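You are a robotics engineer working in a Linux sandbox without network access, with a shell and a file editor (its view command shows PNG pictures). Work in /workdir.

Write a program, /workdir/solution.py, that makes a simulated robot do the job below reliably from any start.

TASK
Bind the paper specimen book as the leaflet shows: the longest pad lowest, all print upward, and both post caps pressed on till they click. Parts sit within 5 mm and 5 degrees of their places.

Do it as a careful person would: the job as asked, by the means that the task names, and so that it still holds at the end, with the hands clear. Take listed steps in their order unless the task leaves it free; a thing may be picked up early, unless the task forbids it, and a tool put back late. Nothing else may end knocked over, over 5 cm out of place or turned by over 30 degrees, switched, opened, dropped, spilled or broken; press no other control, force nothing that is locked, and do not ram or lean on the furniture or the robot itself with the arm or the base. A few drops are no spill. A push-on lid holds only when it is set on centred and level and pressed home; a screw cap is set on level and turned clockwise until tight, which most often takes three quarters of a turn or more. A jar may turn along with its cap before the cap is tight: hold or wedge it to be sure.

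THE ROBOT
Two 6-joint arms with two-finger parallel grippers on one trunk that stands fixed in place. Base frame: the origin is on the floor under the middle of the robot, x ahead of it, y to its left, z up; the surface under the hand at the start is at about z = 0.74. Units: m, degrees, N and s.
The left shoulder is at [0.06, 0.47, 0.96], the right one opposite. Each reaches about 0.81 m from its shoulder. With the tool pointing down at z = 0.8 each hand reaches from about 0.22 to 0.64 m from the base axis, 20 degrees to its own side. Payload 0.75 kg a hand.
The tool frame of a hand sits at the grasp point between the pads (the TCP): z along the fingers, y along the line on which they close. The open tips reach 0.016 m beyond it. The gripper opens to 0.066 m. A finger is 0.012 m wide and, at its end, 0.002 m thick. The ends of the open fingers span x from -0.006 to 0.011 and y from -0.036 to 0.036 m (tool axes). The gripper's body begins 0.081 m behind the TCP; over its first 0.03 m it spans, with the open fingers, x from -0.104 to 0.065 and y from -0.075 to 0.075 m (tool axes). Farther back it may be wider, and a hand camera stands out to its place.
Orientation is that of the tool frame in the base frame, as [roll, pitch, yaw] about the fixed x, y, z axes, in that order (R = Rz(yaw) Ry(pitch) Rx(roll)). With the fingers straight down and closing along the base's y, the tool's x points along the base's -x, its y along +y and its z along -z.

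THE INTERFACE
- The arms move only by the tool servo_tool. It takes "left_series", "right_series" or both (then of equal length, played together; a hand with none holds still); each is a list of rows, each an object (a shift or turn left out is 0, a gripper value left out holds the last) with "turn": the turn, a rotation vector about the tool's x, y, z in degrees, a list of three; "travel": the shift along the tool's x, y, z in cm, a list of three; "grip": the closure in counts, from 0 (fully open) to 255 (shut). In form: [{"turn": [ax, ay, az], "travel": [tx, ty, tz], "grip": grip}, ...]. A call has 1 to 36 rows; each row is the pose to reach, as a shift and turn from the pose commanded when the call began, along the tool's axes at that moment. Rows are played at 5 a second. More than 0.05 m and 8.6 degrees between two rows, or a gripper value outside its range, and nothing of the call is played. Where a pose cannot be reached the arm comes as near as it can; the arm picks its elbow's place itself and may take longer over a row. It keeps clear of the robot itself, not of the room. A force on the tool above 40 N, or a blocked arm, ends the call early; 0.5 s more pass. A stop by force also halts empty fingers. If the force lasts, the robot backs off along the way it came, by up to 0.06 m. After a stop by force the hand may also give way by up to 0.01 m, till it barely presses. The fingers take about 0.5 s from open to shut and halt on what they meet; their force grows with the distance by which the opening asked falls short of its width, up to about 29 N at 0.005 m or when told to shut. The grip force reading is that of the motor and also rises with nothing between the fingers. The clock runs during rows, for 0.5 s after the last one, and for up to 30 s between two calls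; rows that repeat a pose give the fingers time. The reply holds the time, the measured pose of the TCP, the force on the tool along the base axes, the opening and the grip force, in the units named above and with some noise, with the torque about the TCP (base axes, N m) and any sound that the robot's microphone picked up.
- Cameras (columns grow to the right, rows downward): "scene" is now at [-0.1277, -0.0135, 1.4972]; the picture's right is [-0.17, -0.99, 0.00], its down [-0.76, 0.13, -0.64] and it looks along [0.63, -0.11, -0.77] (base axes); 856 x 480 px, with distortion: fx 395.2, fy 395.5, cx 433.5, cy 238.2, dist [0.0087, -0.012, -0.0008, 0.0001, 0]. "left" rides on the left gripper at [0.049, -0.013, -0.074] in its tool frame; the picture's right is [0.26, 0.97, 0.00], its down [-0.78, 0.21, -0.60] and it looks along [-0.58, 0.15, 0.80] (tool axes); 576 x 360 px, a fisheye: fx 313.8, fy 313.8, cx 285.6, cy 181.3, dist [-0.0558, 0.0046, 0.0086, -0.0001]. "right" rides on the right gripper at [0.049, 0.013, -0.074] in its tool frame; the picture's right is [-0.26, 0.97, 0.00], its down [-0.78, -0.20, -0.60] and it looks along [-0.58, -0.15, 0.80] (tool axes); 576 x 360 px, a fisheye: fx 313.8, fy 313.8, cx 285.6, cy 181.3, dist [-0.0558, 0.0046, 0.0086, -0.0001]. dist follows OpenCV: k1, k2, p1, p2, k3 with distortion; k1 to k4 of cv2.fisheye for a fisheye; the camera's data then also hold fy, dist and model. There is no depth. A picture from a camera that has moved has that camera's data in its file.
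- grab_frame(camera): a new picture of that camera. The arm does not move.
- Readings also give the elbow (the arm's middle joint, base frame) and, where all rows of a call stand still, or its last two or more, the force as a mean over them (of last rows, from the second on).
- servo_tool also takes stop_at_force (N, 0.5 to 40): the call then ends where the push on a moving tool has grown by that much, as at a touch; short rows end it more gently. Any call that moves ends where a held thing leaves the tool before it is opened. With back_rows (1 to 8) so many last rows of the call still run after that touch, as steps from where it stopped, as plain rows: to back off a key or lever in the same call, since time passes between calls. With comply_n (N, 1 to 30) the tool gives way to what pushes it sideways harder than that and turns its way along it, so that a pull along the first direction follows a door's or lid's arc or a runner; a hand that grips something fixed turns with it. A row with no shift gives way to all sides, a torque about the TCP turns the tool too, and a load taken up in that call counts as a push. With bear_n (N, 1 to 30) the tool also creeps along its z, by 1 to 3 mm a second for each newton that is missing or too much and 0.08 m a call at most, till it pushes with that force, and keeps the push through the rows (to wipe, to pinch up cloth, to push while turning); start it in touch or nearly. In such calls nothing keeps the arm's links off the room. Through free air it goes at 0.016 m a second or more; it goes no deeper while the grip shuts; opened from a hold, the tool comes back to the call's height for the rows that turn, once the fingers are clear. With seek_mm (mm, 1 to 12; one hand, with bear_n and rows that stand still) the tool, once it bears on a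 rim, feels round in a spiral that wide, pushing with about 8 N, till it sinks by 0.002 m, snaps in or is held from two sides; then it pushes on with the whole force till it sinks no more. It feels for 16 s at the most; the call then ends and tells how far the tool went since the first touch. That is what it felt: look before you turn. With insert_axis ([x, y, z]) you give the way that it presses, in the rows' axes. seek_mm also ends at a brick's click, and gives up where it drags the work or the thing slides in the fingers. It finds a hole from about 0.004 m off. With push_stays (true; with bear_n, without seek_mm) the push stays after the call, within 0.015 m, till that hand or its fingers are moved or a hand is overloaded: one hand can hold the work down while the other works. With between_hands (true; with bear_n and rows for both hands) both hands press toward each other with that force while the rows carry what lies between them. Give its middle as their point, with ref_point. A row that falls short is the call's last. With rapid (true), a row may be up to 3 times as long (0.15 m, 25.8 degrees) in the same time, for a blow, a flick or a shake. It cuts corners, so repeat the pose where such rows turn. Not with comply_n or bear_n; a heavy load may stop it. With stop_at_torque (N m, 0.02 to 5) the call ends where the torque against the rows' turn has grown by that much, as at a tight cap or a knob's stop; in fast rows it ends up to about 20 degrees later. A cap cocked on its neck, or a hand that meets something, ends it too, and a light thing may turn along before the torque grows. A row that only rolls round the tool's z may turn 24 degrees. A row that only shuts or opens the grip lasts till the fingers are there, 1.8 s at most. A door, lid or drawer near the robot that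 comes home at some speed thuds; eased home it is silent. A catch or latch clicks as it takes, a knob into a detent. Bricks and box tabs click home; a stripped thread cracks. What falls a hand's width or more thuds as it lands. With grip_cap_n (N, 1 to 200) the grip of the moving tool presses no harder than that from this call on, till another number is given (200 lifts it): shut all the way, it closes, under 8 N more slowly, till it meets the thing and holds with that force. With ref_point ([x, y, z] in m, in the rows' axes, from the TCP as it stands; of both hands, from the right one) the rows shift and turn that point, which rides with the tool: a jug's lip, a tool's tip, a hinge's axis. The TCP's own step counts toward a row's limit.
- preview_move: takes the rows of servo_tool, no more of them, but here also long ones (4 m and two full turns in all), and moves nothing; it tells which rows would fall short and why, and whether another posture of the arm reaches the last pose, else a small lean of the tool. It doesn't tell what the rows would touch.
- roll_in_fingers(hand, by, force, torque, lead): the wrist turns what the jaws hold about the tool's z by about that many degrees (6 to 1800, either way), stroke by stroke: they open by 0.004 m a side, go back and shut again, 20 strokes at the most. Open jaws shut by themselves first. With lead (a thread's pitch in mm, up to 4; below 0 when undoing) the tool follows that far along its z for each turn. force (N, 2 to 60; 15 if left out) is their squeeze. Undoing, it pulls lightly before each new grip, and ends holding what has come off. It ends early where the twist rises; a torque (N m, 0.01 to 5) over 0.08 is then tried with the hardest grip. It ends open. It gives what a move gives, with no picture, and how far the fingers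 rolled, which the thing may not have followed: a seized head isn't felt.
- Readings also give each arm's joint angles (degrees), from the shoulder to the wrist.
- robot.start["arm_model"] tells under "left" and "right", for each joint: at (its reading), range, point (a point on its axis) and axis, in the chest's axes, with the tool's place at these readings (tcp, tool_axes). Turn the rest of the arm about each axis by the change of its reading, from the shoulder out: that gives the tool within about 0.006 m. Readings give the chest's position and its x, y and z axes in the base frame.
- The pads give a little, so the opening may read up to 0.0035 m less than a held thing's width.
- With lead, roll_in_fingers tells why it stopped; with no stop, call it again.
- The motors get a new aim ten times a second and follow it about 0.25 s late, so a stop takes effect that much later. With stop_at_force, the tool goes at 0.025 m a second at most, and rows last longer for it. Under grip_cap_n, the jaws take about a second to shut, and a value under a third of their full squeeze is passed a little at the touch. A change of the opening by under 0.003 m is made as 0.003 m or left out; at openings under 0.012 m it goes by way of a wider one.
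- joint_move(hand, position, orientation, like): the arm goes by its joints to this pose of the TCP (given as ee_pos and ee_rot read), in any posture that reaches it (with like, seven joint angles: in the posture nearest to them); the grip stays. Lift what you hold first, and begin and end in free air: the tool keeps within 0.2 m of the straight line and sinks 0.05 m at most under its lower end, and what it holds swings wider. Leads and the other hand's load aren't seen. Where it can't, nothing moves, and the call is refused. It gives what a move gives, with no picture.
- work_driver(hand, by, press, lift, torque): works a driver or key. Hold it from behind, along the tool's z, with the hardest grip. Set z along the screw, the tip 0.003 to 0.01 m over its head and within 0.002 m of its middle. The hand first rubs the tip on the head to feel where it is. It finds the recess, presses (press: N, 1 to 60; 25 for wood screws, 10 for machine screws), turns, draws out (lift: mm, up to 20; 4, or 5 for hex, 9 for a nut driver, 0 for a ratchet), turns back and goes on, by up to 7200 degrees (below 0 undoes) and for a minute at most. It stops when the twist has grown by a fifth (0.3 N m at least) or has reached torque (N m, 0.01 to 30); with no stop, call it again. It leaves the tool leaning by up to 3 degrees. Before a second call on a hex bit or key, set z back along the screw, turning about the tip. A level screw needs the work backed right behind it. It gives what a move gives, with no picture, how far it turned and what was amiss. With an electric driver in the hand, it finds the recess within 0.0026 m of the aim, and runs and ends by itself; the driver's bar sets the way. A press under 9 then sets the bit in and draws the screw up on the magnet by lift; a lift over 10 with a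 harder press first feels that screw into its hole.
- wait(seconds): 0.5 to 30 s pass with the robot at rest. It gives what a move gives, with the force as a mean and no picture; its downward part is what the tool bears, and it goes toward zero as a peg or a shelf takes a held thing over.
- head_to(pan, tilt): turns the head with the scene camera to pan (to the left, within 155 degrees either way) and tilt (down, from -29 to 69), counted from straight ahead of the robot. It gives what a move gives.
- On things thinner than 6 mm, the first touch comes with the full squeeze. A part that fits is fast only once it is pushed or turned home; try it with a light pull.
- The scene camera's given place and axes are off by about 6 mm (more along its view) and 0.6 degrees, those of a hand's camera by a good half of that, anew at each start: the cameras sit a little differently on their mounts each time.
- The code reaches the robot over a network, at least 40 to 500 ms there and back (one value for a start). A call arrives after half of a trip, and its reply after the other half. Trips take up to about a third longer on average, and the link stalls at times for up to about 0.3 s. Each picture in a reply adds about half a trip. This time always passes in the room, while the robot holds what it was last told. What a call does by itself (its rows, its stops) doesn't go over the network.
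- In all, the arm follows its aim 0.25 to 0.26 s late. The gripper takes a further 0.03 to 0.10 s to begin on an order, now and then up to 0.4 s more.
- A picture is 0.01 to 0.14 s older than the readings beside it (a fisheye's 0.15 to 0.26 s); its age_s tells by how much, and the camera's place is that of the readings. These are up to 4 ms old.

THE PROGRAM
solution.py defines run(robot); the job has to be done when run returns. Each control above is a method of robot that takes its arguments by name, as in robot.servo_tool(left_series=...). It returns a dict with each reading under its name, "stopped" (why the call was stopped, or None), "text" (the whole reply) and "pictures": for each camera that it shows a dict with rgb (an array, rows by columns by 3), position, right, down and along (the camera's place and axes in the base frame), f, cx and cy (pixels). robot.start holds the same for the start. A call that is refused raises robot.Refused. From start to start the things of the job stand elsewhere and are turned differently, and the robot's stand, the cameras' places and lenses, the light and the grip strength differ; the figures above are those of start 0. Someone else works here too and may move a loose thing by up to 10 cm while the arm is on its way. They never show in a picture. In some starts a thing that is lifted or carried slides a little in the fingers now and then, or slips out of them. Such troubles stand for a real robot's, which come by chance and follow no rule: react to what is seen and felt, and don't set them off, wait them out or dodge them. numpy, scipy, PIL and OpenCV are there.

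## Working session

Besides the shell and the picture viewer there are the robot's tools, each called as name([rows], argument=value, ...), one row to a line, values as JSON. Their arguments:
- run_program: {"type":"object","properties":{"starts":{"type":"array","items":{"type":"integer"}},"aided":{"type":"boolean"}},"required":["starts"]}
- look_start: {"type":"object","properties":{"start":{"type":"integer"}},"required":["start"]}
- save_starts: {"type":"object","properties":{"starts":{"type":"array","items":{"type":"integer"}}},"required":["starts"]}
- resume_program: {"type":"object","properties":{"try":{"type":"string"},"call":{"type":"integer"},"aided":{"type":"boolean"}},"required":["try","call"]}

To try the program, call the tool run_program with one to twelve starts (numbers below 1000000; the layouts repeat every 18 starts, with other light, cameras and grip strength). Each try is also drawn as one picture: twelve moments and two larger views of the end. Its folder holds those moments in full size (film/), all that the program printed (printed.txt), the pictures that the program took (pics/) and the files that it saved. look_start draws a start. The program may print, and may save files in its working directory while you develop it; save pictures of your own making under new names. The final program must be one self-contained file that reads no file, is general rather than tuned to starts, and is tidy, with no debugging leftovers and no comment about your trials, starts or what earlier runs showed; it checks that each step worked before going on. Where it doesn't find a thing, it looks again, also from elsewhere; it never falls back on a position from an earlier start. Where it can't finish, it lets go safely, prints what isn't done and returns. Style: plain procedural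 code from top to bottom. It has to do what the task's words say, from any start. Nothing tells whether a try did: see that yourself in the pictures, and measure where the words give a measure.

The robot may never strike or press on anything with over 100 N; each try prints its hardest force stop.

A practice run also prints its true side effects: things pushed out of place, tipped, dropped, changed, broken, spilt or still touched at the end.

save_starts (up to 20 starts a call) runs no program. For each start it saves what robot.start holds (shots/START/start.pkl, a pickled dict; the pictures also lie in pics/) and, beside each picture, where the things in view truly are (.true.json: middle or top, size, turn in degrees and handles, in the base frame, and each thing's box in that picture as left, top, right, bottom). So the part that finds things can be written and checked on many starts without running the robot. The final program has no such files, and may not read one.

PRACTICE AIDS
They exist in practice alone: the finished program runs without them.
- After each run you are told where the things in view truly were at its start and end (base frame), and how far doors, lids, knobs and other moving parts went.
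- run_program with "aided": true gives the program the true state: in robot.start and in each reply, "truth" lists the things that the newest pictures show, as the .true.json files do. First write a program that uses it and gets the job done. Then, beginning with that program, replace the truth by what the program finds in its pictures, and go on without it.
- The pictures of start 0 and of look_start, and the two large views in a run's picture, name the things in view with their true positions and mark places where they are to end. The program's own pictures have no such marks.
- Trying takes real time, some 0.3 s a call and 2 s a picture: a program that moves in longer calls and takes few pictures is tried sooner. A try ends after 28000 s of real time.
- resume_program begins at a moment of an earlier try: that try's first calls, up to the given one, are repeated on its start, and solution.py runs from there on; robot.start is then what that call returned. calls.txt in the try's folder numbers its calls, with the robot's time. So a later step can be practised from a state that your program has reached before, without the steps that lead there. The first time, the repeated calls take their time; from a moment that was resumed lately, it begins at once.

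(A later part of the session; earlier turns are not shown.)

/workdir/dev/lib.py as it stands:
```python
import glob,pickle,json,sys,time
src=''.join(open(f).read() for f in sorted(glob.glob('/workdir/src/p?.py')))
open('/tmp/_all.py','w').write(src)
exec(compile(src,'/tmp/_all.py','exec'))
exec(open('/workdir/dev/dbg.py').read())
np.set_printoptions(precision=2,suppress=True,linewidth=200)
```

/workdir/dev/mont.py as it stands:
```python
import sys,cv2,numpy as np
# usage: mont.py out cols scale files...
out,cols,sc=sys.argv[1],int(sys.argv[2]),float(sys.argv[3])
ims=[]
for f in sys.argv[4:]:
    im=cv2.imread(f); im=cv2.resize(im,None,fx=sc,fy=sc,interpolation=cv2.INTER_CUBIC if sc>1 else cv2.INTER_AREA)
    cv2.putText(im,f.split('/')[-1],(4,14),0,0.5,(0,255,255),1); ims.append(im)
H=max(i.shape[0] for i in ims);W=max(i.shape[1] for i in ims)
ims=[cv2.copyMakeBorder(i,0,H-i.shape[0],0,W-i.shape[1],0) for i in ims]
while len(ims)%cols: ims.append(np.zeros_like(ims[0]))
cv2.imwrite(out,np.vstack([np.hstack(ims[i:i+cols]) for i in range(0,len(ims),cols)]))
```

```bash
cd /workdir; cat src/p2.py; cat dev/dbg.py dev/hooks.py; cat dev/mk.sh dev/lg.sh dev/sb.sh; ls runs | tail -30
```

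```text
# ---------------------------------------------------------------- pictures

def project(picture, points):
    """Pixels of points given in the camera's frame."""
    x, y, z = np.moveaxis(points, -1, 0)
    k = picture["dist"]
    if picture["model"] == "fisheye":
        r = np.hypot(x, y) + 1e-12
        angle = np.arctan2(r, z)
        bent = angle * np.polyval([k[3], k[2], k[1], k[0], 1], np.minimum(angle, 1.5) ** 2)
        u, v = x * bent / r, y * bent / r
    else:
        a, b = x / np.maximum(z, 1e-3), y / np.maximum(z, 1e-3)
        r2 = np.minimum(a * a + b * b, 3)
        scale = np.polyval([k[4], k[1], k[0], 1], r2)
        u = a * scale + 2 * k[2] * a * b + k[3] * (r2 + 2 * a * a)
        v = b * scale + 2 * k[3] * a * b + k[2] * (r2 + 2 * b * b)
    return np.stack([picture["f"] * u + picture["cx"], picture["fy"] * v + picture["cy"]], -1)


def sample(image, pixels):
    """Image values at a list or a table of pixels; zero outside of the image."""
    table = np.clip(pixels, -9, 3000).astype(np.float32).reshape(-1, pixels.shape[-2], 2)
    values = cv2.remap(image, table[..., 0], table[..., 1], cv2.INTER_LINEAR)
    return values.reshape(pixels.shape[:-1] + image.shape[2:])


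def blurred(image):
    return {step: cv2.GaussianBlur(image, (0, 0), max(step, 0.6)) for step in SEARCH_STEPS}


def colour_distance(view, colours, shade):
    """How unlike a shade these colours are; brightness and saturation count for little."""
    expected = np.minimum(view.table + np.float32(shade), 255) - view.table
    seen = colours - view.table
    hue, seen_hue = expected - expected.mean(), seen - seen.mean(-1, keepdims=True)
    saturation = np.clip(seen_hue @ hue / (hue @ hue + 1e-6), 0.7, 1.2)
    return np.hypot(norm(seen_hue - saturation[..., None] * hue, axis=-1),
                    0.3 * (seen.mean(-1) - expected.mean()))


def hidden(job, x, eye, points, seen=None, margin=1.5 * MM):
    """Which points lie behind some part other than the one that is seen."""
    covered = np.zeros(len(points), bool)
    for part in job.parts + [job.rest]:
        if part.known and part is not seen:
            back = inv(where(part, x))
            start = apply(back, eye)
            ray = apply(back, points) - start + 1e-12
            grow = np.array([margin, margin, -0.8 * MM])
            ends = (np.array([part.low - grow, part.high + grow])[:, None] - start) / ray
            enter, leave = ends.min(0).max(1), ends.max(0).min(1)
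            covered |= (enter < leave) & (enter < 1) & (leave > 0)
    return covered


def finger_corners(opening, sign, back):
    """Corners of a finger's cross-sections at these distances from its tip (tool frame)."""
    return np.array([(x, sign * (opening / 2 + y), TIP_Z - b) for b in back
                     for x in (-0.5 * MM - 0.17 * b, 10.3 * MM + 0.25 * b)
                     for y in (0, 2 * MM + 0.4 * b)])


def new_view(job, picture, camera):
    """Prepare a picture: where it is clear of the fingers, and the colour of the table in it."""
    rgb = picture["rgb"].astype(np.float32)
    view = Record(picture=picture, camera=camera, clear=np.ones(rgb.shape[:2], np.float32),
                  scaled=blurred(rgb),
                  unprinted=blurred(cv2.morphologyEx(rgb, cv2.MORPH_CLOSE, np.ones((7, 7)))))
    view.rgb = view.scaled[0.5]
    eye, arm = where(camera, job.x), camera.parent
    for sign in (-1, 1) if arm else ():
        corners = finger_corners(arm.opening, sign, np.arange(0, 0.121, 0.01))
        pixels = project(picture, apply(inv(eye) @ where(arm, job.x), corners))
        outline = cv2.convexHull(pixels.round().astype(np.int32))
        cv2.fillConvexPoly(view.clear, outline, 0)
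        cv2.polylines(view.clear, [outline], True, 0, 4)
    spots = lattice(np.arange(0.25, 0.65, 0.01), np.arange(-0.5, 0.5, 0.01), [TABLE])
    spots = spots[on_map(job.table, spots) if job.table is not None else abs(spots[:, 1]) < 0.3]
    pixels = project(picture, apply(inv(eye), spots))
    shown = (sample(view.clear, pixels) > 0.99) & ~hidden(job, job.x, eye[:3, 3], spots)
    colours = sample(view.rgb, pixels)[shown]
    colours = colours[colours.min(1) > 70]
    view.table = np.median(colours if len(colours) > 10 else rgb.reshape(-1, 3), 0)
    return view


# ---------------------------------------------------------------- matching edges

SIDE, HEAD, TAIL, PRINT, HOLE, FOOT, POST = range(7)
SEARCH_STEPS = (4, 2, 1, 0.5)
STEPS_ACROSS = np.arange(-24, 25)


def edge(kind, points, along, outward, radius=0.0, slack=0.0):
    """An edge of a model. With a radius it is one flank of a rod; slack is its inaccuracy."""
    count = len(points)
    return dict(point=np.array(points, float), along=np.ones((count, 3)) * along,
                outward=np.ones((count, 3)) * outward, kind=np.full(count, kind),
                radius=np.full(count, radius), slack=np.full(count, slack))


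def ring(kind, centre, radius, count, sense=1, slack=0.0, arc=2 * np.pi):
    radial = spin_about(2, np.pi + arc * ((np.arange(count) + 0.5) / count - 0.5))[:, :, 0]
    return edge(kind, centre + radius * radial, np.cross((0, 0, 1), radial), sense * radial,
                slack=slack)


def new_rim(edges):
    rim = Record(**{key: np.concatenate([e[key] for e in edges]) for key in edges[0]})
    rim.group = np.repeat(np.arange(len(edges)), [len(e["kind"]) for e in edges])
    return rim


def layer_rim(part, posts):
    """The edges of a layer's top, those of its foot in the same order, and its holes or posts."""
    tail, top = part.high[0], part.high[2]
    across = np.arange(-25, 26, 2.5) * MM
    lengthwise = -LEAD + 2 * MM + (tail + LEAD - 4 * MM) * np.linspace(
        0, 1, 12 if part.kind == "bar" else 44) ** (1 if part.kind == "bar" else 1.6)
    edges = []
    for height, side, ends, slack in ((top, SIDE, (HEAD, TAIL), 0), (0, FOOT, [FOOT] * 2, 1e-4)):
        for sign, x, end in zip((-1, 1), (-LEAD, tail), ends):
            edges += [edge(end, lattice([x], across, [height]), (0, 1, 0), (sign, 0, 0), 0, slack),
                      edge(side, lattice(lengthwise, [sign * WIDTH / 2], [height]), (1, 0, 0),
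                           (0, sign, 0), 0, slack)]
    if part.kind == "pad":
        edges[2]["kind"][:] = PRINT
        edges[2]["point"][:, 0] -= PRINT_FROM_TAIL
    for y in (-HOLE_Y, HOLE_Y):
        if posts:
            axis = lattice([0], [y], np.arange(top + 3 * MM, 0.064 - part.seat, 0.002))
            edges += [edge(POST, axis, (0, 0, flank), 0, POST_RADIUS) for flank in (-1, 1)]
            edges.append(ring(HOLE, np.array([0, y, top]), POST_RADIUS if part.kind == "board"
                              else HOLE_RADIUS, 8, -1, 0.2 * MM, 140 * DEG))
        elif not part.bound:
            edges.append(ring(HOLE, np.array([0, y, top]), HOLE_RADIUS, 16, -1))
    return new_rim(edges)


def cap_rim():
    return new_rim([ring(SIDE, np.array([0, 0, CAP_WALL]), CAP_RADIUS, 48, slack=0.3 * MM),
                    ring(FOOT, np.zeros(3), CAP_RADIUS, 48, slack=0.3 * MM)])


def finger_rim():
    """The outline of the open fingertips."""
    edges = []
    for sign in (-1, 1):
        tip = np.array([0, sign * FULL_OPENING / 2, TIP_Z])
        back = np.arange(1.5, 9)[:, None] * MM
        far, near = np.array([-0.17, 0, -1]), np.array([0.25, sign * 0.27, -1])
        edges += [edge(SIDE, tip + (-0.4 * MM, 0, 0) + back * far, far, (0, -sign, 0)),
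                  edge(SIDE, tip + (10.3 * MM, 0, 0) + back * near, near, (1, 0, 0)),
                  edge(SIDE, tip + lattice(np.arange(2, 9) * MM, [0], [0]), (1, 0, 0),
                       (0, -sign, 0))]
    return new_rim(edges)


def predict_edges(view, x, body):
    """Pixels of a body's edge points, the normals there, and the shift along them per motion."""
    eye, T, rim = where(view.camera, x), where(body, x), body.rim
    points, along = apply(T, rim.point), rim.along @ T[:3, :3].T
    flank = np.cross(along, points - eye[:3, 3])
    flank /= norm(flank, axis=1, keepdims=True)
    outward = np.where(rim.radius[:, None] > 0, flank, rim.outward @ T[:3, :3].T)
    points = points + rim.radius[:, None] * outward
    local = apply(inv(eye), points)
    pixels = project(view.picture, local)
    slope = np.stack([project(view.picture, local + 1e-6 * axis) - pixels
                      for axis in eye[:3, :3]], -1) / 1e-6
    tangent = np.einsum("nij,nj->ni", slope, along)
    normal = tangent[:, ::-1] * [1, -1] / (norm(tangent, axis=1, keepdims=True) + 1e-12)
    normal *= np.sign(np.einsum("ni,nij,nj->n", normal, slope, outward))[:, None]
    pull = np.einsum("ni,nij->nj", normal, slope)
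    wall = -pull @ T[:3, 2] * np.ptp(rim.point[rim.kind != POST, 2]) * (body.kind != "fingers")
    return Record(points=points, pixels=pixels, normal=normal, gain=(pull * outward).sum(1),
                  wall=wall, merged=wall * ((wall > 0) & (wall <= 3) & (rim.kind <= TAIL)),
                  jacobian=np.hstack([pull, np.cross(points, pull)]))


def visible_edges(job, view, x, body, guess):
    """Which edge points the picture should show."""
    near = guess.pixels[:, None] + np.arange(-3, 4)[:, None] * guess.normal[:, None]
    if body.kind == "fingers":
        return np.ones(len(near), bool)
    kind = body.rim.kind
    return ((sample(view.clear, near) > 0.99).all(1) & (guess.gain * MM > 0.4)
            & ((kind != FOOT) | (guess.wall > 3)) & ((kind != HOLE) | (guess.gain * MM > 1.2))
            & ~hidden(job, x, where(view.camera, x)[:3, 3], guess.points, body))


def rim_colours(job, view, x, part):
    """The colour of a layer's top next to each point of its rim.

    The head of a held or bound layer lies in the hand's shadow, so any colour counts there.
    """
    spots = lattice(np.linspace(part.low[0] + 3 * MM, part.high[0] - 3 * MM, 30),
                    np.linspace(-25 * MM, 25 * MM, 9), [part.high[2]])
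    eye, points = where(view.camera, x), apply(where(part, x), spots)
    pixels = project(view.picture, apply(inv(eye), points))
    colours = sample(view.rgb, pixels)
    own = colour_distance(view, colours, part.shade)
    fits = own < np.minimum(34, colour_distance(view, colours, (0, 0, 0)))
    fits |= (spots[:, 0] < 0.06) & (part.parent is not None and part.kind == "pad")
    fits &= (sample(view.clear, pixels) > 0.99) & ~hidden(job, x, eye[:3, 3], points, part)
    if fits.any():
        fits &= unlike(colours, np.median(colours[fits], 0))[0] < 1
    weights = (1 + ((part.rim.point[:, None] - spots) ** 2).sum(2) / 0.015 ** 2) ** -3 * fits
    usual = np.minimum(view.table + part.shade, 255)
    return (weights @ colours + 1e-9 * usual) / (weights.sum(1, keepdims=True) + 1e-9)


def unlike(colours, top):
    """How far colours differ from that of a layer's top in hue, and in hue and brightness."""
    light, top_light = colours.mean(-1, keepdims=True) + 1, top.mean(-1, keepdims=True) + 1
    tint, top_tint = colours / light - 1, top / top_light - 1
    saturation = (tint * top_tint).sum(-1) / ((top_tint ** 2).sum(-1) + 1e-9)
    hue = norm(tint - np.clip(saturation, 0.8, 1.35)[..., None] * top_tint, axis=-1)
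    return hue / 0.16, np.hypot(hue / 0.12, np.log(light / top_light)[..., 0] / 0.18)


def edge_evidence(job, view, x, body, guess, step):
    """Across each predicted edge point: how the colour changes, and how like that edge it is.

    A wall that is too thin to be made out shows mostly by its foot. A pad's printed line has
    plain paper before it; from afar it is taken together with the lettering.
    """
    across = step * STEPS_ACROSS + 0.6 * guess.merged[:, None]
    pixels = guess.pixels[:, None] + across[..., None] * guess.normal[:, None]
    profile, kind = sample(view.scaled[step], pixels), body.rim.kind[:, None]
    inner, outer = np.roll(profile, 3, 1), np.roll(profile, -3, 1)
    if body.kind == "pad":
        printed, image = body.rim.kind == PRINT, (view.unprinted if step > 1 else view.scaled)[step]
        depth = np.maximum(2.4 * MM * guess.gain, 3 * step)[:, None, None] * guess.normal[:, None]
        line = profile[printed] = sample(image, pixels[printed])
        inner[printed] = np.minimum(np.roll(line, 3, 1), sample(image, (pixels - depth)[printed]))
        outer[printed] = np.roll(line, -3, 1)
    change = norm(np.roll(profile, -1, 1) - np.roll(profile, 1, 1), axis=2)
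    if body.kind == "fingers":
        like = np.clip(3 - 4 * inner.max(2) / view.table.max(), 0, 1) * (
            outer.max(2) > inner.max(2))
    elif body.kind == "cap":
        like = np.ones_like(change)
    else:
        top = rim_colours(job, view, x, body)[:, None]
        (inner_hue, inner_all), (outer_hue, outer_all) = unlike(inner, top), unlike(outer, top)
        like = np.exp(-inner_all ** 2) * (outer_all > inner_all + 0.05)
        like *= np.exp(-outer_hue ** 2 * ((guess.wall[:, None] > 4 * step + 1) & (kind <= TAIL)))
        like = np.where(kind == FOOT, np.exp(-inner_hue ** 2) * (0.9 - 0.4 * np.exp(
            -outer_hue ** 2)), like)
        like = np.where(kind == HOLE, np.exp(-inner_hue ** 2) * (outer_all > inner_all), like)
        like = np.where(kind == POST, 0.7, like)
    if body.kind != "fingers":
        clear = sample(view.clear, pixels) > 0.99
        like = like * np.roll(clear, 3, 1) * np.roll(clear, -3, 1)
    like[:, np.abs(STEPS_ACROSS) > 20] = 0
    return change, like * change ** 2 / (change ** 2 + 9 ** 2)


def best_motion(rng, jacobian, evidence, doubt, mean):
    """The motion of a body that brings most edge points on to evidence, by guided sampling."""
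    evidence = cv2.GaussianBlur(np.float32(evidence), (5, 1), 0.9)
    rows, firmness = np.arange(len(evidence)), inv(doubt)
    scatter = inv(firmness + jacobian.T @ jacobian / len(rows) / 7 ** 2)
    centre = np.zeros(6)
    for _ in range(6):
        tries = centre + rng.standard_normal((500, 6)) @ np.linalg.cholesky(scatter).T
        tries[0] = centre
        columns = np.clip((tries @ jacobian.T).round(), -24, 24).astype(int) + 24
        surprise = np.einsum("ni,ij,nj->n", tries - mean, firmness, tries - mean)
        best = tries[np.argsort(0.4 * surprise - evidence[rows, columns].sum(1))[:30]]
        centre, scatter = best[0], 0.1 * scatter + np.cov(best.T)
    return centre


def fit_body(job, view, body):
    """Fit the belief to a body's edges, coarse to fine, without changing it yet."""
    x, prior, rim = job.x.copy(), inv(job.P), body.rim
    motion = sensitivity(body, x) - sensitivity(view.camera, x)
    doubt = motion @ job.P @ motion.T + 1e-12 * np.eye(6)
    guess = predict_edges(view, x, body)
    pull = guess.jacobian[visible_edges(job, view, x, body, guess)]
    blur = np.sqrt(np.einsum("ni,ij,nj->n", pull, doubt, pull).mean())
    for step in [s for s in SEARCH_STEPS if s <= 1 or 2.5 * s < blur] + [0.5]:
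        asked = visible_edges(job, view, x, body, guess)
        if asked.sum() < 8:
            return None
        change, evidence = edge_evidence(job, view, x, body, guess, step)
        shift = guess.jacobian / step @ best_motion(
            job.rng, guess.jacobian[asked] / step, evidence[asked], doubt, motion @ (job.x - x))
        score = (evidence * (change >= np.roll(change, 1, 1)) * (change >= np.roll(change, -1, 1))
                 * np.exp(-((STEPS_ACROSS - shift[:, None]) / 3) ** 2))
        best, good = np.clip(score.argmax(1), 2, 46), asked & (score.max(1) > 0.08)
        peak = np.take_along_axis(change, best[:, None] + np.arange(-2, 3), 1)
        peak = np.maximum(peak - 0.5 * peak[:, 2:3], 0) + 1e-9
        offset = step * (STEPS_ACROSS[best] + peak @ np.arange(-2, 3) / peak.sum(1))
        pixels = guess.pixels + offset[:, None] * guess.normal
        sigma = 0.6 * step + rim.slack * guess.gain + 0.25 * guess.merged + 0.3 * (rim.kind == POST)
        trust = good / (1 + np.bincount(rim.group, good)[rim.group] / 5) / sigma ** 2
        stray = offset - step * shift
        for _ in range(3):
            error = ((pixels - guess.pixels) * guess.normal).sum(1)
            weighted = guess.jacobian.T * trust / (1 + (stray / (3 * sigma)) ** 2) ** 2
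            information = prior + motion.T @ (weighted @ guess.jacobian) @ motion
            x = x + np.linalg.solve(information, prior @ (job.x - x) + motion.T @ weighted @ error)
            guess = predict_edges(view, x, body)
            stray = ((pixels - guess.pixels) * guess.normal).sum(1)
    good &= (np.abs(stray) < 0.7 + 1.5 * sigma) & (score.max(1) > 0.2)
    return Record(body=body, x=x, information=information, asked=asked, pixels=pixels, good=good)


def support(fit, *kinds):
    """The share of these edges that was found, by top or foot; nan if too little is in view."""
    foot = fit.body.rim.kind == FOOT
    asked, good = (flags | np.roll(flags & foot, -foot.sum()) for flags in (fit.asked, fit.good))
    asked &= np.isin(fit.body.rim.kind, kinds)
    return good[asked].mean() if asked.sum() >= 8 else np.nan


def convincing(fit):
    """Whether a fit has the marks that place its body lengthwise, and enough of its outline."""
    marks = np.nansum([weight * (support(fit, kind) - least) for kind, least, weight in (
        (HEAD, 0.35, 1), (HOLE, 0.4, 1), (POST, 0.6, 1), (TAIL, 0.5, 0.4), (PRINT, 0.5, 0.4))])
    lying_loose = fit.body.parent is None and fit.body.kind != "board"
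    return (marks >= 0 and support(fit, SIDE, HEAD, TAIL, PRINT, POST) > 0.45
            and not support(fit, SIDE) < 0.45 - 0.15 * marks
            and not (lying_loose and support(fit, HOLE) < 0.4))


def match_body(job, view, body):
    """Update the belief from a body's edges. Returns the fit, or None if they aren't there."""
    fit = fit_body(job, view, body) if edges_in_view(job, view, body) >= 12 else None
    if fit is None or not convincing(fit):
        return None
    if (fit.x - job.x) @ np.linalg.solve(job.P, fit.x - job.x) > 40:
        return None
    job.x, job.P = fit.x, inv(fit.information)
    job.P = (job.P + job.P.T) / 2
    return fit


def edges_in_view(job, view, body):
    return visible_edges(job, view, job.x, body, predict_edges(view, job.x, body)).sum()


TRUE_NAME={'back board':'back board','front cover':'front cover','spine bar':'spine bar',**{c+' pad':c+' paper pad' for c in 'green pink blue yellow orange white'.split()}}
def true_poses(job,things):
    out={}
    for part in job.parts:
        c=[t for t in things if t['name']==TRUE_NAME.get(part.name,'post cap')]
        if part.kind=='cap':
            if part.known: c=sorted(c,key=lambda t:norm(np.array(t['centre'])-where(part,job.x)[:3,3]))
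            else: c=c[part.name[0]=='s':]
        if c:
            t=c[0]; T=flat(*t['centre'][:2],t['foot_top_z'][0],t['yaw']*DEG); out[part.name]=T@pose((-(part.low[0]+part.high[0])/2,0,0))
    return out
def drawn(job,view,finds=(),s=2):
    im=cv2.resize(view.picture['rgb'][...,::-1],None,fx=s,fy=s,interpolation=cv2.INTER_CUBIC); eye=where(view.camera,job.x)
    px=lambda u:tuple(np.round(np.clip((u+.5)*s-.5,-99,9999)).astype(int))
    for b in [p for p in job.parts if p.known]+([view.camera.parent.fingers] if view.camera.parent and view.camera.parent.grip==0 else []):
        g=predict_edges(view,job.x,b)
        for u in g.pixels[visible_edges(job,view,job.x,b,g)]: cv2.circle(im,px(u),1,(0,0,255),-1)
    cs,_=cv2.findContours(cv2.resize(np.uint8(view.clear<.5),None,fx=s,fy=s),cv2.RETR_LIST,cv2.CHAIN_APPROX_SIMPLE); cv2.drawContours(im,cs,-1,(255,0,255),1)
    for f in finds:
        for u in f.pixels[f.good]: cv2.circle(im,px(u),1,(0,255,0),-1)
    return im

# ======== dev hooks
import pickle, zlib, time, traceback, os
np.set_printoptions(precision=2,suppress=True,linewidth=220)
LOG=open('log.txt','w'); ST=Record(n=0,clock=0,truth=None,depth=0,fits=[],view=None,replies=[]); SNAP=open('snap.pkl','wb')
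def log(*a): print(f'[{ST.n:3d} {ST.clock:6.1f}]','  '*ST.depth,*a,file=LOG,flush=True)
def six(T): return np.round(as_six(T)/spread(1,1),1)
def xyy(T): return f'({T[0,3]:.3f},{T[1,3]:.3f},{T[2,3]:.4f},{yaw_of(T)/DEG:.0f})'
class Proxy:
    def __init__(s,r): s.r=r; s.start=r.start; s.Refused=r.Refused
    def __getattr__(s,name):
        def call(**k):
            ST.n+=1
            try: r=getattr(s.r,name)(**k)
            except s.Refused as e: log('REFUSED',name,e); raise
            if name!='grab_frame': ST.last=r
            ST.clock=r.get('clock',ST.clock)
            if r.get('truth') is not None and name=='grab_frame': ST.truth=r['truth']
            ST.replies.append((ST.n,name,k,{a:b for a,b in r.items() if a!='pictures'}))
            t=r.get('text',''); extra=[l for l in t.split('\n') if l.strip() and not l.startswith(('left','right','clock','chest','head pan','stops so'))]
            if any(w in t.lower() for w in ('heard','click','thud','sound','short','stopp','slid','left the','crack','block')): log('TEXT',' | '.join(extra)[:300])
            return r
        return call
import io
class Pk(pickle.Pickler):
    def reducer_override(s,o): return (SimpleNamespace,(),o.__dict__) if type(o) is Record else NotImplemented
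def dumps(o): b=io.BytesIO(); Pk(b).dump(o); return b.getvalue()
def snapshot(job,tag,**more):
    d={k:v for k,v in vars(job).items() if k!='robot'}
    pickle.dump((ST.n,tag,more,zlib.compress(dumps(d),1)),SNAP); SNAP.flush()
def short(a):
    if isinstance(a,Record): return getattr(a,'name',None) or str(tuple(round(float(k),3) if isinstance(k,float) else k for k in getattr(a,'key',())))
    if isinstance(a,np.ndarray) and a.shape==(4,4): return xyy(a)
    return str(round(a,4) if isinstance(a,float) else a)[:30]
def traced(name,after=None):
    f=globals()[name]
    def g(job,*a,**k):
        log(name,*[short(v) for v in a]); ST.depth+=1; t=time.process_time()
        try:
            r=f(job,*a,**k)
            if after: after(job,r,*a,**k)
            return r
        except Setback as e:
            if not hasattr(e,'said'): e.said=1; log('SETBACK',e)
            raise
        finally: ST.depth-=1
    globals()[name]=g
def truth_of(job,part):
    ts=[t for t in ST.truth or [] if t['name']==TRUE_NAME.get(part.name,'post cap')]
    if not ts: return ''
    T=where(part,job.x); c=apply(T,(part.low+part.high)/2); t=min(ts,key=lambda t:norm(np.array(t['centre'])[:2]-c[:2]))
    d=(c-t['centre'])/MM
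    if part.kind=='board': d[2]=(T[2,3]-t['foot_top_z'][0])/MM
    return f" err{np.round(d,1)} yaw{(yaw_of(T)/DEG-t['yaw']+180)%360-180:.0f} ttilt{t['tilt']}"
_tp=take_picture
def take_picture(job,camera):
    snapshot(job,'pic',camera=camera.parent.name if camera.parent else 'scene')
    ST.view=_tp(job,camera); ST.fits=[]; return ST.view
_mb=match_body
def match_body(job,view,body):
    f=_mb(job,view,body); ST.fits.append((body,f)); return f
_look=look
def look(job,arm,*wanted):
    try: return _look(job,arm,*wanted)
    finally:
        cv2.imwrite(f'd{ST.n:03d}.jpg',drawn(job,ST.view,[f for _,f in ST.fits if f],1.5),[1,85])
        log('look',' '.join(('*' if b in wanted else '')+b.name.split()[0][:5]+':'+('--' if f is None else '/'.join('.' if np.isnan(support(f,*k)) else f'{support(f,*k)*9.49:.0f}' for k in ([SIDE],[HEAD],[TAIL,PRINT],[HOLE],[POST]))) for b,f in ST.fits),
            *[truth_of(job,p) for p in wanted])
        if arm.held:
            g=inv(where(arm,job.x)@pose(FINGERTIPS,pointing_down(0)))@where(arm.held,job.x)
            log('     held',six(g),'in book',six(in_book(job,arm.held)) if norm(in_book(job,arm.held)[:3,3])<.13 else '')
_send=send
def send(job,arm,aims,**o):
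    try: _send(job,arm,aims,**o)
    finally:
        if VERBOSE or o or abs(ST.last[arm.name+'_contact_force'][2])>10: log('  .',len(aims),xyy(where(arm,job.x)@pose(FINGERTIPS)),'F',ST.last[arm.name+'_contact_force'],'op',arm.opening,o or '')
VERBOSE=False
def after_survey(job,r):
    cv2.imwrite(f'd{ST.n:03d}.jpg',drawn(job,ST.view,[],1.5),[1,85])
    log('found',' '.join(p.name.split()[0][:5]+(':?' if not p.known else truth_of(job,p).split(' ttilt')[0].replace(' err','')) for p in job.parts if not p.bound or p is job.board))
def after_land(job,r,arm,T,spot,within,beyond=0): log('landed',np.round((apply(where(arm,job.x),spot)-apply(T,spot))/MM,1),'rot',six(inv(T)@where(arm,job.x))[3:],'F',ST.last[arm.name+'_contact_force'])
def after_open(job,r,arm,o): log('opening',arm.opening,ST.last[arm.name+'_finger_force'])
def after_plan(job,r): log('PLAN',*[short(v) for v in r])
def after_cal(job,r,arm): log('cal',job.x[arm.slot[:9]]/DEG,np.sqrt(np.diag(job.P)[arm.slot[:9]])/DEG)
for n,a in dict(survey=after_survey,plan_step=after_plan,calibrate=after_cal,search=None,take=None,put_down=None,drag=None,thread=None,fit_cap=None,press_home=None,view_book=None,match_anew=None,recover=None,land=after_land,set_opening=after_open,come_down=None,reach_for=None).items(): traced(n,a)
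_run=run
def run(robot):
    try: _run(Proxy(robot))
    except Exception: log(traceback.format_exc()); raise
    finally: log('END cpu',round(time.process_time())); pickle.dump(ST.replies,open('replies.pkl','wb'))
#!/bin/bash
# mk.sh [extra files]: solution with dev hooks
cd /workdir; cat src/p?.py dev/dbg.py dev/hooks.py "$@" > solution.py; python -m py_compile solution.py && echo ok
#!/bin/bash
# lg.sh rundir from to : log lines between call numbers
awk -v a=$2 -v b=$3 '{n=substr($0,2,index($0," ")>2&&substr($0,5,1)!=" "?4:3)+0; if(n>=a&&n<=b) print}' runs/$1/log.txt | grep -vE "set_opening|reach_for|plan_step|\] +(land|come_down|survey)( |$)" | sed -E 's/^\[ *([0-9]+) +[0-9.]+\] +/\1 /; s/  +/ /g' | cut -c1-${4:-170}
#!/bin/bash
# sb.sh run : each setback with its context
for d in runs/$(printf %03d $1)_*; do
awk -v d=$(basename $d) '/ (take|put_down|thread|fit_cap|drag|press_home|calibrate|search) /{ctx=$0; sub(/^\[[^]]*\] +/,"",ctx)} / look /{lk=$0; sub(/^\[[^]]*\] +/,"",lk); gsub(/\*[a-z]+:-- /,"",lk)} /SETBACK/{s=$0; gsub(/ +/," ",s); sub(/the (left|right) arm was stopped: stopped in /,"",s); sub(/; the commanded.*/,"",s); sub(/ [0-9.]+\] SETBACK/,"]",s); print substr(d,10), s, "|", substr(ctx,1,50), "|", (s ~ /where it was|flat/ ? substr(lk,1,70) : "")}' $d/log.txt
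done
017_start17
017_start2
017_start4
017_start5
017_start7
017_start8
018_start19
018_start20
018_start21
018_start22
018_start23
018_start24
018_start26
018_start27
018_start29
018_start31
018_start35
018_start54
019_start38
019_start39
019_start41
019_start43
019_start44
019_start46
019_start48
019_start50
019_start51
019_start52
019_start53
019_start72
```

```bash
cd /workdir; dev/sb.sh 19 | cut -c1-200 | awk '!/no arm gets/ || c++<2'; ls runs/019_start43 | head -20; grep -n "fit_cap" runs/019_start43/log.txt
```

```text
39 [ 56] the pink pad is not where it was | take left pink pad ('bind', 0.012, 0, 0) | look finge:8/./././.  err[-21.2 -68.3  -0.8] yaw-1 ttilt0
41 [343] the second cap is not where it was | take right second cap ('bind', 0, 30, 0) | look finge:9/./././.  err[-19.8 -66.6  -0. ] yaw131 ttilt0
41 [391] the second cap does not click | press_home right second cap | 
41 [411] the second cap does not click | press_home right second cap | 
41 [431] the second cap does not click | press_home right second cap | 
43 [ 49] the green pad is not where it was | drag right green pad ('drag', 0.088, 90, -20) (0.2 | look finge:9/./././.  err[42.5 31.3  0. ] yaw2 ttilt0
43 [408] the front cover is not where it was | press_home left second cap | look finge:9/./././.  err[14.3  0.2  0.1] yaw-1 ttilt0
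43 [428] the second cap does not click | press_home left second cap | 
43 [447] the second cap does not click | press_home left second cap | 
43 [466] the second cap does not click | press_home left second cap | 
46 [ 77] the blue pad is not where it was | take right blue pad ('carry', 0.069, 0, -18) | look finge:8/./././.  err[ 0.8 58.9 -0. ] yaw-0 ttilt0
46 [306] no arm gets at the front cover | put_down left (0.513,0.307,0.7400,-113) | 
46 [307] no arm gets at the front cover | put_down left (0.513,0.307,0.7400,-113) | 
53 [ 31] row 6 (left hand): the held thing left the tool | put_down left (0.573,0.440,0.7400,122) | 
53 [140] row 5 (right hand): the held thing left the tool | put_down right (0.345,0.005,0.7400,-84) | 
calls.txt
d004.jpg
d007.jpg
d009.jpg
d011.jpg
d013.jpg
d016.jpg
d018.jpg
d020.jpg
d022.jpg
d026.jpg
d028.jpg
d044.jpg
d047.jpg
d049.jpg
d054.jpg
d057.jpg
d059.jpg
d067.jpg
d070.jpg
328:[357  817.7]  fit_cap left
359:[386  878.1]  fit_cap left
```

```bash
cd /workdir; dev/lg.sh 019_start43 372 432 190
```

```text
374 look finge:9/./././. *front:9/./8/./. spine:9/9/9/9/. white:7/9/9/./. yello:./9/3/./. orang:./9/9/./. err[ 0. -3.7 0.1] yaw-0 ttilt0
374 take left second cap ('bind', 0, 330, 0)
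376 look finge:9/./././. *secon:7/./././. spine:9/./7/./. front:9/./9/./. white:7/./9/./. orang:6/./9/./. err[-1.1 -3.7 0. ] yaw-171 ttilt0
378 look finge:9/./././. *secon:6/./././. spine:8/./././. front:9/./9/./. white:4/./9/./. orang:-- err[-1.1 -3.9 -0. ] yaw-171 ttilt0
382 landed [-2.1 1.9 -2.8] rot [ 0.1 1.1 -0.1] F [-6.2, 4.7, 6.2]
385 opening 0.0171 32.9
386 fit_cap left
388 match_anew () spine bar
388 look *secon:8/./././. *spine:-- *spine:-- *spine:./8/././. err[ 0.3 -4.2 0.4] yaw159 ttilt0 err[13.4 -1.2 -0.3] yaw179 ttilt0
388 held [ 1.9 0.1 -2.7 -0.1 -1. -0.4] in book [-3.4 15.7 90.1 -0. -0.1 -6.4]
390 look *secon:7/./././. spine:./7/././. err[-0.2 -3.7 0.2] yaw159 ttilt0
390 held [ 1.9 0.1 -2.7 -0.1 -1. -0.4] in book [ 1.5 17.2 75.9 0.2 -0.4 -0.3]
396 landed [-0.9 0.5 -3.6] rot [0.8 0.3 0.1] F [-1.6, 1.1, -1.2]
397 look *secon:7/./././. spine:./7/././. err[ 0.3 -3.7 -0.2] yaw160 ttilt1
397 held [ 1.9 0.1 -2.6 -0.1 -1. -0.4] in book [-0.9 16. 66.5 -0.8 0.4 -0.1]
398 . 9 (0.507,0.175,0.8035,101) F [5.9, -2.7, 18.2] op 0.0171 {'bear_n': 15}
399 . 9 (0.512,0.174,0.8034,101) F [4.1, -0.2, 24.4] op 0.0171 {'bear_n': 22}
400 . 5 (0.513,0.174,0.8029,101) F [3.6, -0.5, 25.1] op 0.03 
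400 opening 0.03 0.1
403 opening 0.0661 0.1
405 found back[14.2 -1.1 0.3] yaw-0
405 press_home left second cap
405 view_book left
408 match_anew () front cover
408 look finge:9/./././. *front:-- *front:-- *front:-- *front:-- *front:-- *front:-- err[14.3 0.2 0.1] yaw-1 ttilt0
408 SETBACK the front cover is not where it was
408 recover left
409 opening 0.0661 0.1
411 recover right
413 found back[-1.9 -4.7 0. ] yaw-3
413 press_home left second cap
413 view_book left
416 look finge:9/./././. *front:9/./9/./. spine:./9/././. white:-- yello:./9/1/./. orang:./9/4/./. err[-0. -3.6 -0.2] yaw-2 ttilt0
418 opening 0.0 24.0
422 landed [-0.8 1.3 -4.2] rot [0.4 0.6 0.1] F [4.7, -2.7, -0.3]
423 . 9 (0.494,0.170,0.8020,100) F [2.6, -0.2, 20.3] op 0.0 {'bear_n': 15}
424 . 9 (0.496,0.169,0.8018,100) F [4.9, -1.6, 23.8] op 0.0 {'bear_n': 22}
425 . 9 (0.498,0.167,0.8019,100) F [3.6, -0.8, 30.8] op 0.0 {'bear_n': 26}
428 opening 0.0658 0.1
428 SETBACK the second cap does not click
428 recover left
429 opening 0.0658 0.0
431 recover right
```

```bash
cd /workdir; dev/lg.sh 019_start41 340 412 190
```

```text
341 look finge:9/./././. *secon:8/./././. pink:9/./9/./. yello:8/./9/./. green:8/./7/./. orang:-- err[-0.8 -2.6 -0. ] yaw119 ttilt0
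343 match_anew () second cap
343 look finge:9/./././. *secon:-- *secon:-- *secon:-- *secon:-- *secon:-- *secon:-- err[-19.8 -66.6 -0. ] yaw131 ttilt0
343 SETBACK the second cap is not where it was
343 recover left
343 recover right
344 opening 0.0659 0.0
348 found back[-1.2 -3.9 0.7] yaw1 secon[-6.2 -0.6 0. ] yaw119
348 PLAN second cap right ('bind', 0, 60, 0) None
348 view_book right
351 look finge:9/./././. *front:9/./9/./. spine:9/9/9/9/. white:9/8/9/./. yello:-- orang:-- err[ 0.9 -3.2 0.6] yaw-1 ttilt0
351 take right second cap ('bind', 0, 60, 0)
353 look finge:9/./././. *secon:8/./././. spine:././9/./. green:9/./9/./. pink:9/./././. err[-0.5 -3.9 -0. ] yaw119 ttilt0
355 look finge:9/./././. *secon:9/./././. err[-0.3 -4. -0. ] yaw118 ttilt0
359 landed [-0. -1.7 -2.2] rot [-0.4 0.6 -0.1] F [-7.6, -9.3, 5.0]
361 opening 0.0169 22.6
362 fit_cap right
364 look *secon:9/./././. *spine:5/9/./5/. err[ 0.7 -3.1 1. ] yaw179 ttilt0 err[ 1.3 -3.5 0.4] yaw0 ttilt0
364 held [-0.3 -0.1 -2.8 -0.5 -0.3 -0.2] in book [ 8.8 14.7 90.3 0.3 0.2 -0.5]
366 look *secon:9/./././. spine:9/5/././. err[ 1.2 -3.5 0.9] yaw178 ttilt1
366 held [-0.3 -0.1 -2.8 -0.5 -0.3 -0.2] in book [ 0.3 16. 74.1 -0.7 -0.1 0.5]
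367 landed [-1.1 -0.6 -3.9] rot [-0.3 0. -0.6] F [-3.4, -2.4, -1.2]
368 look *secon:9/./././. spine:-- err[ 0.8 -3.5 1.1] yaw178 ttilt0
368 held [-0.3 -0.1 -2.9 -0.5 -0.3 -0.2] in book [-0.2 18.6 66.4 0.3 0. 0.5]
369 . 9 (0.546,-0.286,0.8026,-76) F [-2.1, -0.8, 17.0] op 0.0167 {'bear_n': 15}
370 . 9 (0.548,-0.285,0.8025,-76) F [-2.7, -0.3, 24.3] op 0.0165 {'bear_n': 22}
371 . 5 (0.551,-0.285,0.8028,-76) F [-3.0, -0.3, 18.9] op 0.0281 
371 opening 0.0281 0.1
374 opening 0.0659 0.1
376 found back[-4.2 -4.6 0.7] yaw-1
376 press_home right second cap
376 view_book right
379 look finge:9/./././. *front:9/./9/./. spine:./9/././. white:9/9/9/./. orang:-- err[ 0.6 -3.3 0.6] yaw-0 ttilt0
381 opening 0.0 17.1
385 landed [ 0.7 -0.2 -0.1] rot [-0.3 0. -0.1] F [-11.0, -3.7, 0.5]
386 . 9 (0.556,-0.283,0.8162,-75) F [3.7, 2.4, 18.5] op 0.0 {'bear_n': 15}
387 . 9 (0.558,-0.284,0.8032,-75) F [0.2, -0.1, 26.1] op 0.0 {'bear_n': 22}
388 . 9 (0.561,-0.283,0.8030,-75) F [1.4, -0.2, 29.3] op 0.0 {'bear_n': 26}
391 opening 0.0659 0.0
391 SETBACK the second cap does not click
391 recover left
391 recover right
392 opening 0.0659 0.0
396 found back[ 2.1 -1.4 0.7] yaw3
396 press_home right second cap
396 view_book right
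399 look finge:9/./././. *front:9/./9/./. spine:./8/././. orang:-- white:9/9/9/./. err[ 1.7 -2.6 0.6] yaw0 ttilt0
401 opening 0.0 16.8
405 landed [-1.2 -0.3 -0.5] rot [-0.1 -0. -0. ] F [-9.8, -4.5, 0.8]
406 . 9 (0.549,-0.285,0.8158,-78) F [6.3, 2.5, 18.8] op 0.0 {'bear_n': 15}
407 . 9 (0.550,-0.286,0.8029,-78) F [-0.5, 0.9, 26.1] op 0.0 {'bear_n': 22}
408 . 9 (0.552,-0.286,0.8026,-78) F [-0.2, 0.0, 29.0] op 0.0 {'bear_n': 26}
411 opening 0.0658 0.0
411 SETBACK the second cap does not click
411 recover left
411 recover right
412 opening 0.0658 0.0
```

```bash
cd /workdir; export OMP_NUM_THREADS=1 OPENBLAS_NUM_THREADS=1; R=runs/019_start43; python dev/mont.py v.png 3 0.7 $R/d374.jpg $R/d388.jpg $R/d390.jpg $R/d397.jpg $R/d408.jpg $R/d416.jpg
```

```text
(no output)
```

View /workdir/v.png

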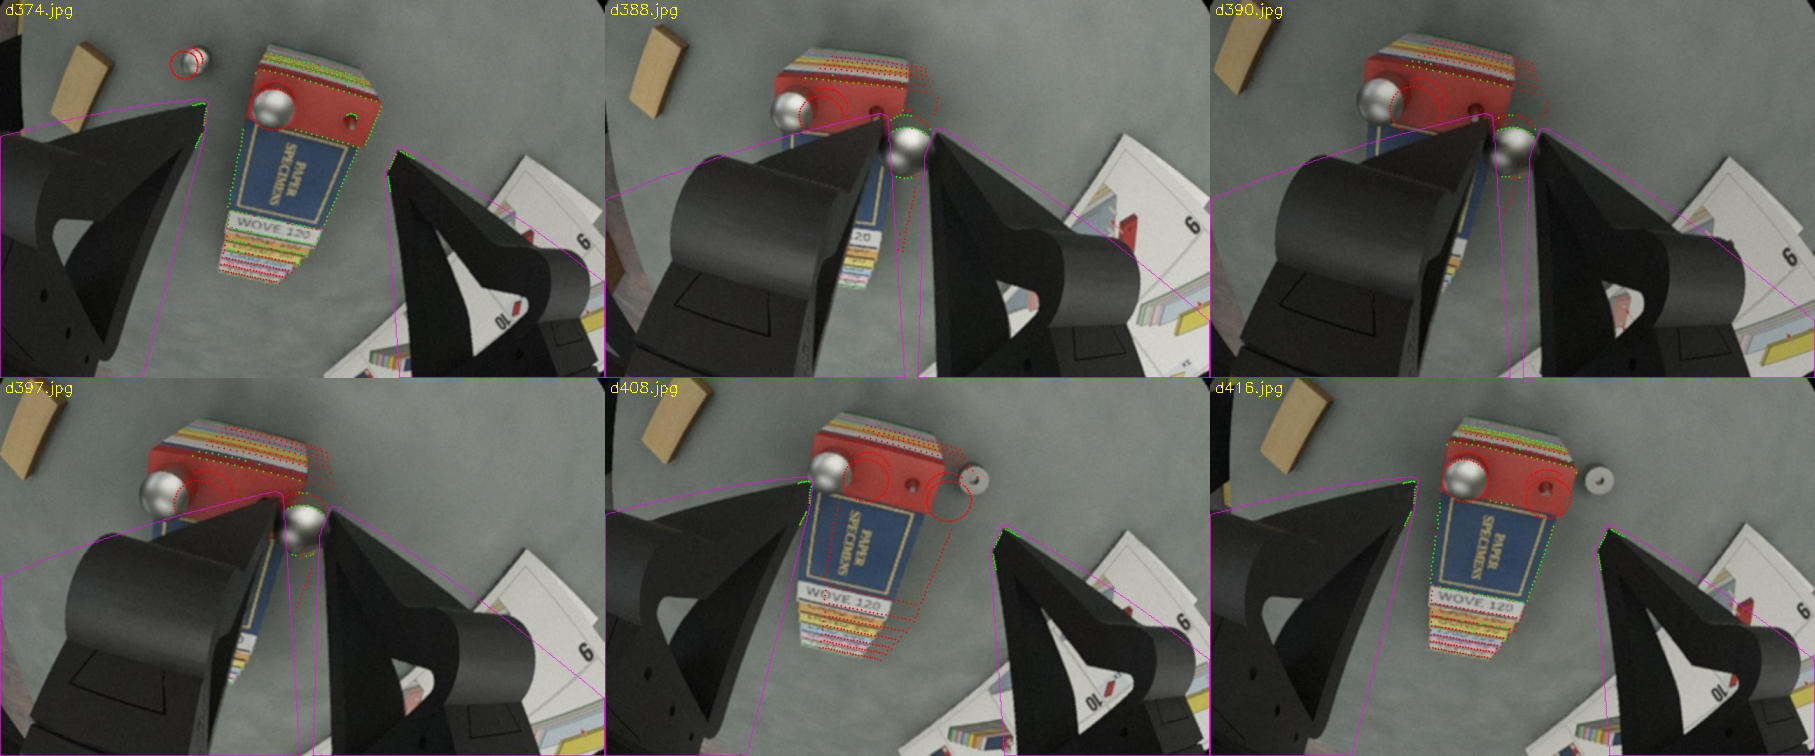

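```bash
cd /workdir; export OMP_NUM_THREADS=1 OPENBLAS_NUM_THREADS=1; cat dev/dw.py dev/rp.py dev/reg.py; S=3 python dev/dw.py 19:43/388/8
```

```text
exec(open('/workdir/dev/rp.py').read())
# dw.py run/n/idx ... : like dv, but matching the held part first; blue = prior
ims=[]
for spec in sys.argv[1:]:
    key,n,i=spec.split('/'); job,cam=Run(key).job(int(n)); v=take_picture(job,cam); p=job.parts[int(i)]
    if cam.parent.grip==0: match_body(job,v,cam.parent.fingers)
    if cam.parent.held and cam.parent.held is not p: match_body(job,v,cam.parent.held)
    f=fit_body(job,v,p); print(spec,p.name,[round(float(support(f,k)),2) for k in range(7)],'asked',[int((f.asked&(p.rim.kind==k)).sum()) for k in range(7)],'maha %.1f'%((f.x-job.x)@np.linalg.solve(job.P,f.x-job.x)),'top',rim_colours(job,v,job.x,p)[[5,40]].round().tolist(),'table',v.table.round())
    g=predict_edges(v,f.x,p); c=np.median(g.pixels[f.asked],0); S=float(os.environ.get("S",3)); W_,H_=int(600/S),int(540/S); x0,y0=int(np.clip(c[0]-W_/2,0,576-W_)),int(np.clip(c[1]-H_/2,0,360-H_))
    im=cv2.resize(v.picture['rgb'][y0:y0+H_,x0:x0+W_,::-1],None,fx=S,fy=S,interpolation=cv2.INTER_CUBIC)
    for u,ok in zip(g.pixels[f.asked],f.good[f.asked]): cv2.circle(im,tuple(np.round((u-(x0,y0)+.5)*S-.5).astype(int).tolist()),1,(0,255,0) if ok else (255,0,255),-1)
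    cv2.putText(im,spec,(4,14),0,.5,(0,255,255),1); ims.append(im)
while len(ims)%3 and len(ims)>3: ims.append(ims[0]*0)
cv2.imwrite('/workdir/v.png',np.vstack([np.hstack(ims[i:i+3]) for i in range(0,len(ims),3)]))
exec(open('/workdir/dev/lib.py').read())
import zlib,io,os
class Up(pickle.Unpickler):
    def find_class(s,m,n): return Record if n=='SimpleNamespace' else super().find_class(m,n)
class Run:
    def __init__(s,k):
        k=str(k); s.dir=glob.glob(f'/workdir/runs/{int(k.split(":")[0]):03d}_'+('start'+k.split(':')[1] if ':' in k else '*'))[0]; s.snap={}; f=open(s.dir+'/snap.pkl','rb')
        files=[p for p in sorted(glob.glob(s.dir+'/pics/*.png'),key=lambda p:int(os.path.basename(p).split('_')[0])) if not os.path.basename(p).startswith('000_')]
        try: s.replies={n:(name,k,r) for n,name,k,r in pickle.load(open(s.dir+'/replies.pkl','rb'))}
        except Exception: s.replies={}
        for p in files:
            try: n,tag,more,z=pickle.load(f)
            except EOFError: break
            assert more['camera'] in p,(p,more); s.snap[n+1]=(more['camera'],z,p)
    def picture(s,n):
        p=s.snap[n][2]; d=json.load(open(p[:-3]+'json')); d['rgb']=cv2.imread(p)[...,::-1].copy(); return d
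    def truth(s,n): return s.replies[n][2].get('truth')
    def job(s,n):
        """job just before picture n; its robot returns that picture"""
        job=Record(**Up(io.BytesIO(zlib.decompress(s.snap[n][1]))).load()); pic=s.picture(n); cam=s.snap[n][0]
        job.robot=Record(grab_frame=lambda camera:{'pictures':{cam:pic}},Refused=KeyError); job.clicked=False; job.board.binder=getattr(job.board,'binder',None)
        for p in job.parts: p.rim=cap_rim() if p.kind=='cap' else layer_rim(p,p is job.top)
        for a in job.arms: a.fingers.rim=finger_rim(); a.fingers.bound=False
        return job,(job.head if cam=='scene' else [a for a in job.arms if a.name==cam][0].camera)
def six(T): return np.round(as_six(T)/spread(1,1),1)
class Fake:
    """replays the recorded replies, loosely following the order of calls"""
    class Refused(Exception): pass
    def __init__(s,run,n): s.run=run; s.n=n-1; s.last=None
    def grab_frame(s,camera):
        s.n=min(k for k in s.run.snap if k>s.n); assert s.run.snap[s.n][0]==camera,(s.n,camera)
        s.last=s.run.replies[s.n][2]; return {**s.last,'pictures':{camera:s.run.picture(s.n)}}
    def servo_tool(s,**k):
        shut=[v for a,v in k.items() if 'series' in a][0][0]['grip']
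        grip=lambda n:[v for a,v in s.run.replies[n][1].items() if 'series' in a][0][0]['grip']
        n=s.n+1
        while n in s.run.replies and s.run.replies[n][0]!='grab_frame':
            if s.run.replies[n][0]=='servo_tool' and grip(n)==shut: 
                if s.run.replies[s.n][0]=='servo_tool' and grip(s.n)==shut and n>s.n+1: break
                s.n=n; break
            if s.run.replies[n][0]=='servo_tool' and s.run.replies[s.n][0]=='servo_tool' and grip(s.n)==shut: break
            n+=1
        return s.run.replies[s.n][2]
    def joint_move(s,**k):
        if s.run.replies[s.n+1][0]=='joint_move': s.n+=1
        return s.run.replies[s.n][2]
def err_of(job,part,truth):
    ts=[t for t in truth or [] if t['name']==TRUE_NAME.get(part.name,'post cap')]
    if not ts: return None
    T=where(part,job.x); c=apply(T,(part.low+part.high)/2); t=min(ts,key=lambda t:norm(np.array(t['centre'])[:2]-c[:2]))
    return (c-t['centre'])/MM
exec(open('/workdir/dev/rp.py').read())
# reg.py mode runs... : re-match the wanted parts of all looks; mode 'p' also tries from displaced beliefs
import re,multiprocessing as mp
cv2.setNumThreads(1)
def cases(key):
    r=Run(key); out=[]
    for l in open(r.dir+'/log.txt'):
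        m=re.match(r'\[ *(\d+) .*look .*\*',l)
        if m and int(m.group(1)) in r.snap: out.append((key,int(m.group(1)),list(dict.fromkeys(re.findall(r'\*(\w+):',l)))))
    return out
RUNS={}
def load(key,n):
    if key not in RUNS: RUNS[key]=Run(key)
    job,cam=RUNS[key].job(n)
    for p in job.parts: p.rim=cap_rim() if p.kind=='cap' else layer_rim(p,p is job.top)
    for a in job.arms: a.fingers.rim=finger_rim()
    return job,cam
def sup(f): return '--' if f is None else '/'.join('.' if np.isnan(support(f,*k)) else f'{support(f,*k)*9.49:.0f}' for k in ([SIDE],[HEAD],[TAIL,PRINT],[HOLE],[POST]))
def one(c):
    key,n,names=c; job,cam=load(key,n); arm=cam.parent
    W=[[p for p in job.parts if p.name.startswith(k)][0] for k in names]
    v=take_picture(job,cam)
    if arm.grip==0: match_body(job,v,arm.fingers)
    out=[]
    for p in W:
        x0,P0=job.x.copy(),job.P.copy()
        f=match_body(job,v,p); rel=inv(where(cam,job.x))@where(p,job.x); x1,P1=job.x,job.P
        tr=[]
        if f and sys.argv[1]=='p' and p is not arm.held:
            root=job.board if p.bound else p; a0=root.anchor.copy(); rng=np.random.default_rng(n)
            for d in ([7,0,0],[-7,0,0],[16,0,0],[-16,0,0],list(rng.normal(0,1,3)*[4,4,3]),list(rng.normal(0,1,3)*[15,15,10])):
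                job.x,job.P=x0.copy(),P0.copy(); root.anchor=a0@flat(d[0]*MM,d[1]*MM,0,d[2]*DEG); loosen(job,root,LYING)
                g=match_body(job,v,p); e=as_six(inv(rel)@inv(where(cam,job.x))@where(p,job.x))
                tr.append((np.round(d),sup(g),norm(e[:2])/MM))
            root.anchor=a0; job.x,job.P=x1,P1
        out.append((key,n,p.name,p is arm.held,p.bound,sup(f),rel,tr))
    return out
if __name__=='__main__':
    C=[c for k in sys.argv[2:] for c in cases(k) if not (k=='16:9' and c[1]>203 and c[1]<297) and not (k=='16:3' and c[1]>180)]
    with mp.Pool(os.cpu_count()) as P: R=[o for r in P.map(one,C,4) for o in r]
    try: old=pickle.load(open('/tmp/reg_ref.pkl','rb'))
    except Exception: old={}
    pickle.dump({r[:3]:r for r in R},open('/tmp/reg_new.pkl','wb'))
    for key,n,name,held,bound,s,rel,tr in R:
        o=old.get((key,n,name)); d=norm(as_six(inv(o[6])@rel)[:3])/MM if o else 0
        low=s=='--' or any(c.isdigit() and int(c)<7 for c in s)
        if low or d>0.6: print(key,n,name,'held'*held,'bound'*bound,s,'was',o and o[5],'moved %.1f'%d)
    T=[(r,t) for r in R for t in r[7]]
    for i in range(6 if T else 0):
        t=[r[7][i] for r in R if r[7]]; print('perturb',i,'right',sum(s!='--' and e<1.5 for _,s,e in t),'none',sum(s=='--' for _,s,e in t),'WRONG',sum(s!='--' and e>=1.5 for _,s,e in t))
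    W=[(r[0],r[1],r[2][:5],'b'*r[4],t[0],t[1],round(t[2],1)) for r,t in T if t[1]!='--' and t[2]>=1.5]
    for w in W[:int(os.environ.get('N',25))]: print(*w)
    print(len(R),'fits')
19:43/388/8 spine bar [0.0, 0.0, nan, nan, 0.0, 0.0, nan] asked [13, 21, 6, 0, 8, 21, 0] maha 2.2 top [[135.0, 56.0, 52.0], [140.0, 58.0, 53.0]] table [114. 121. 113.]
```

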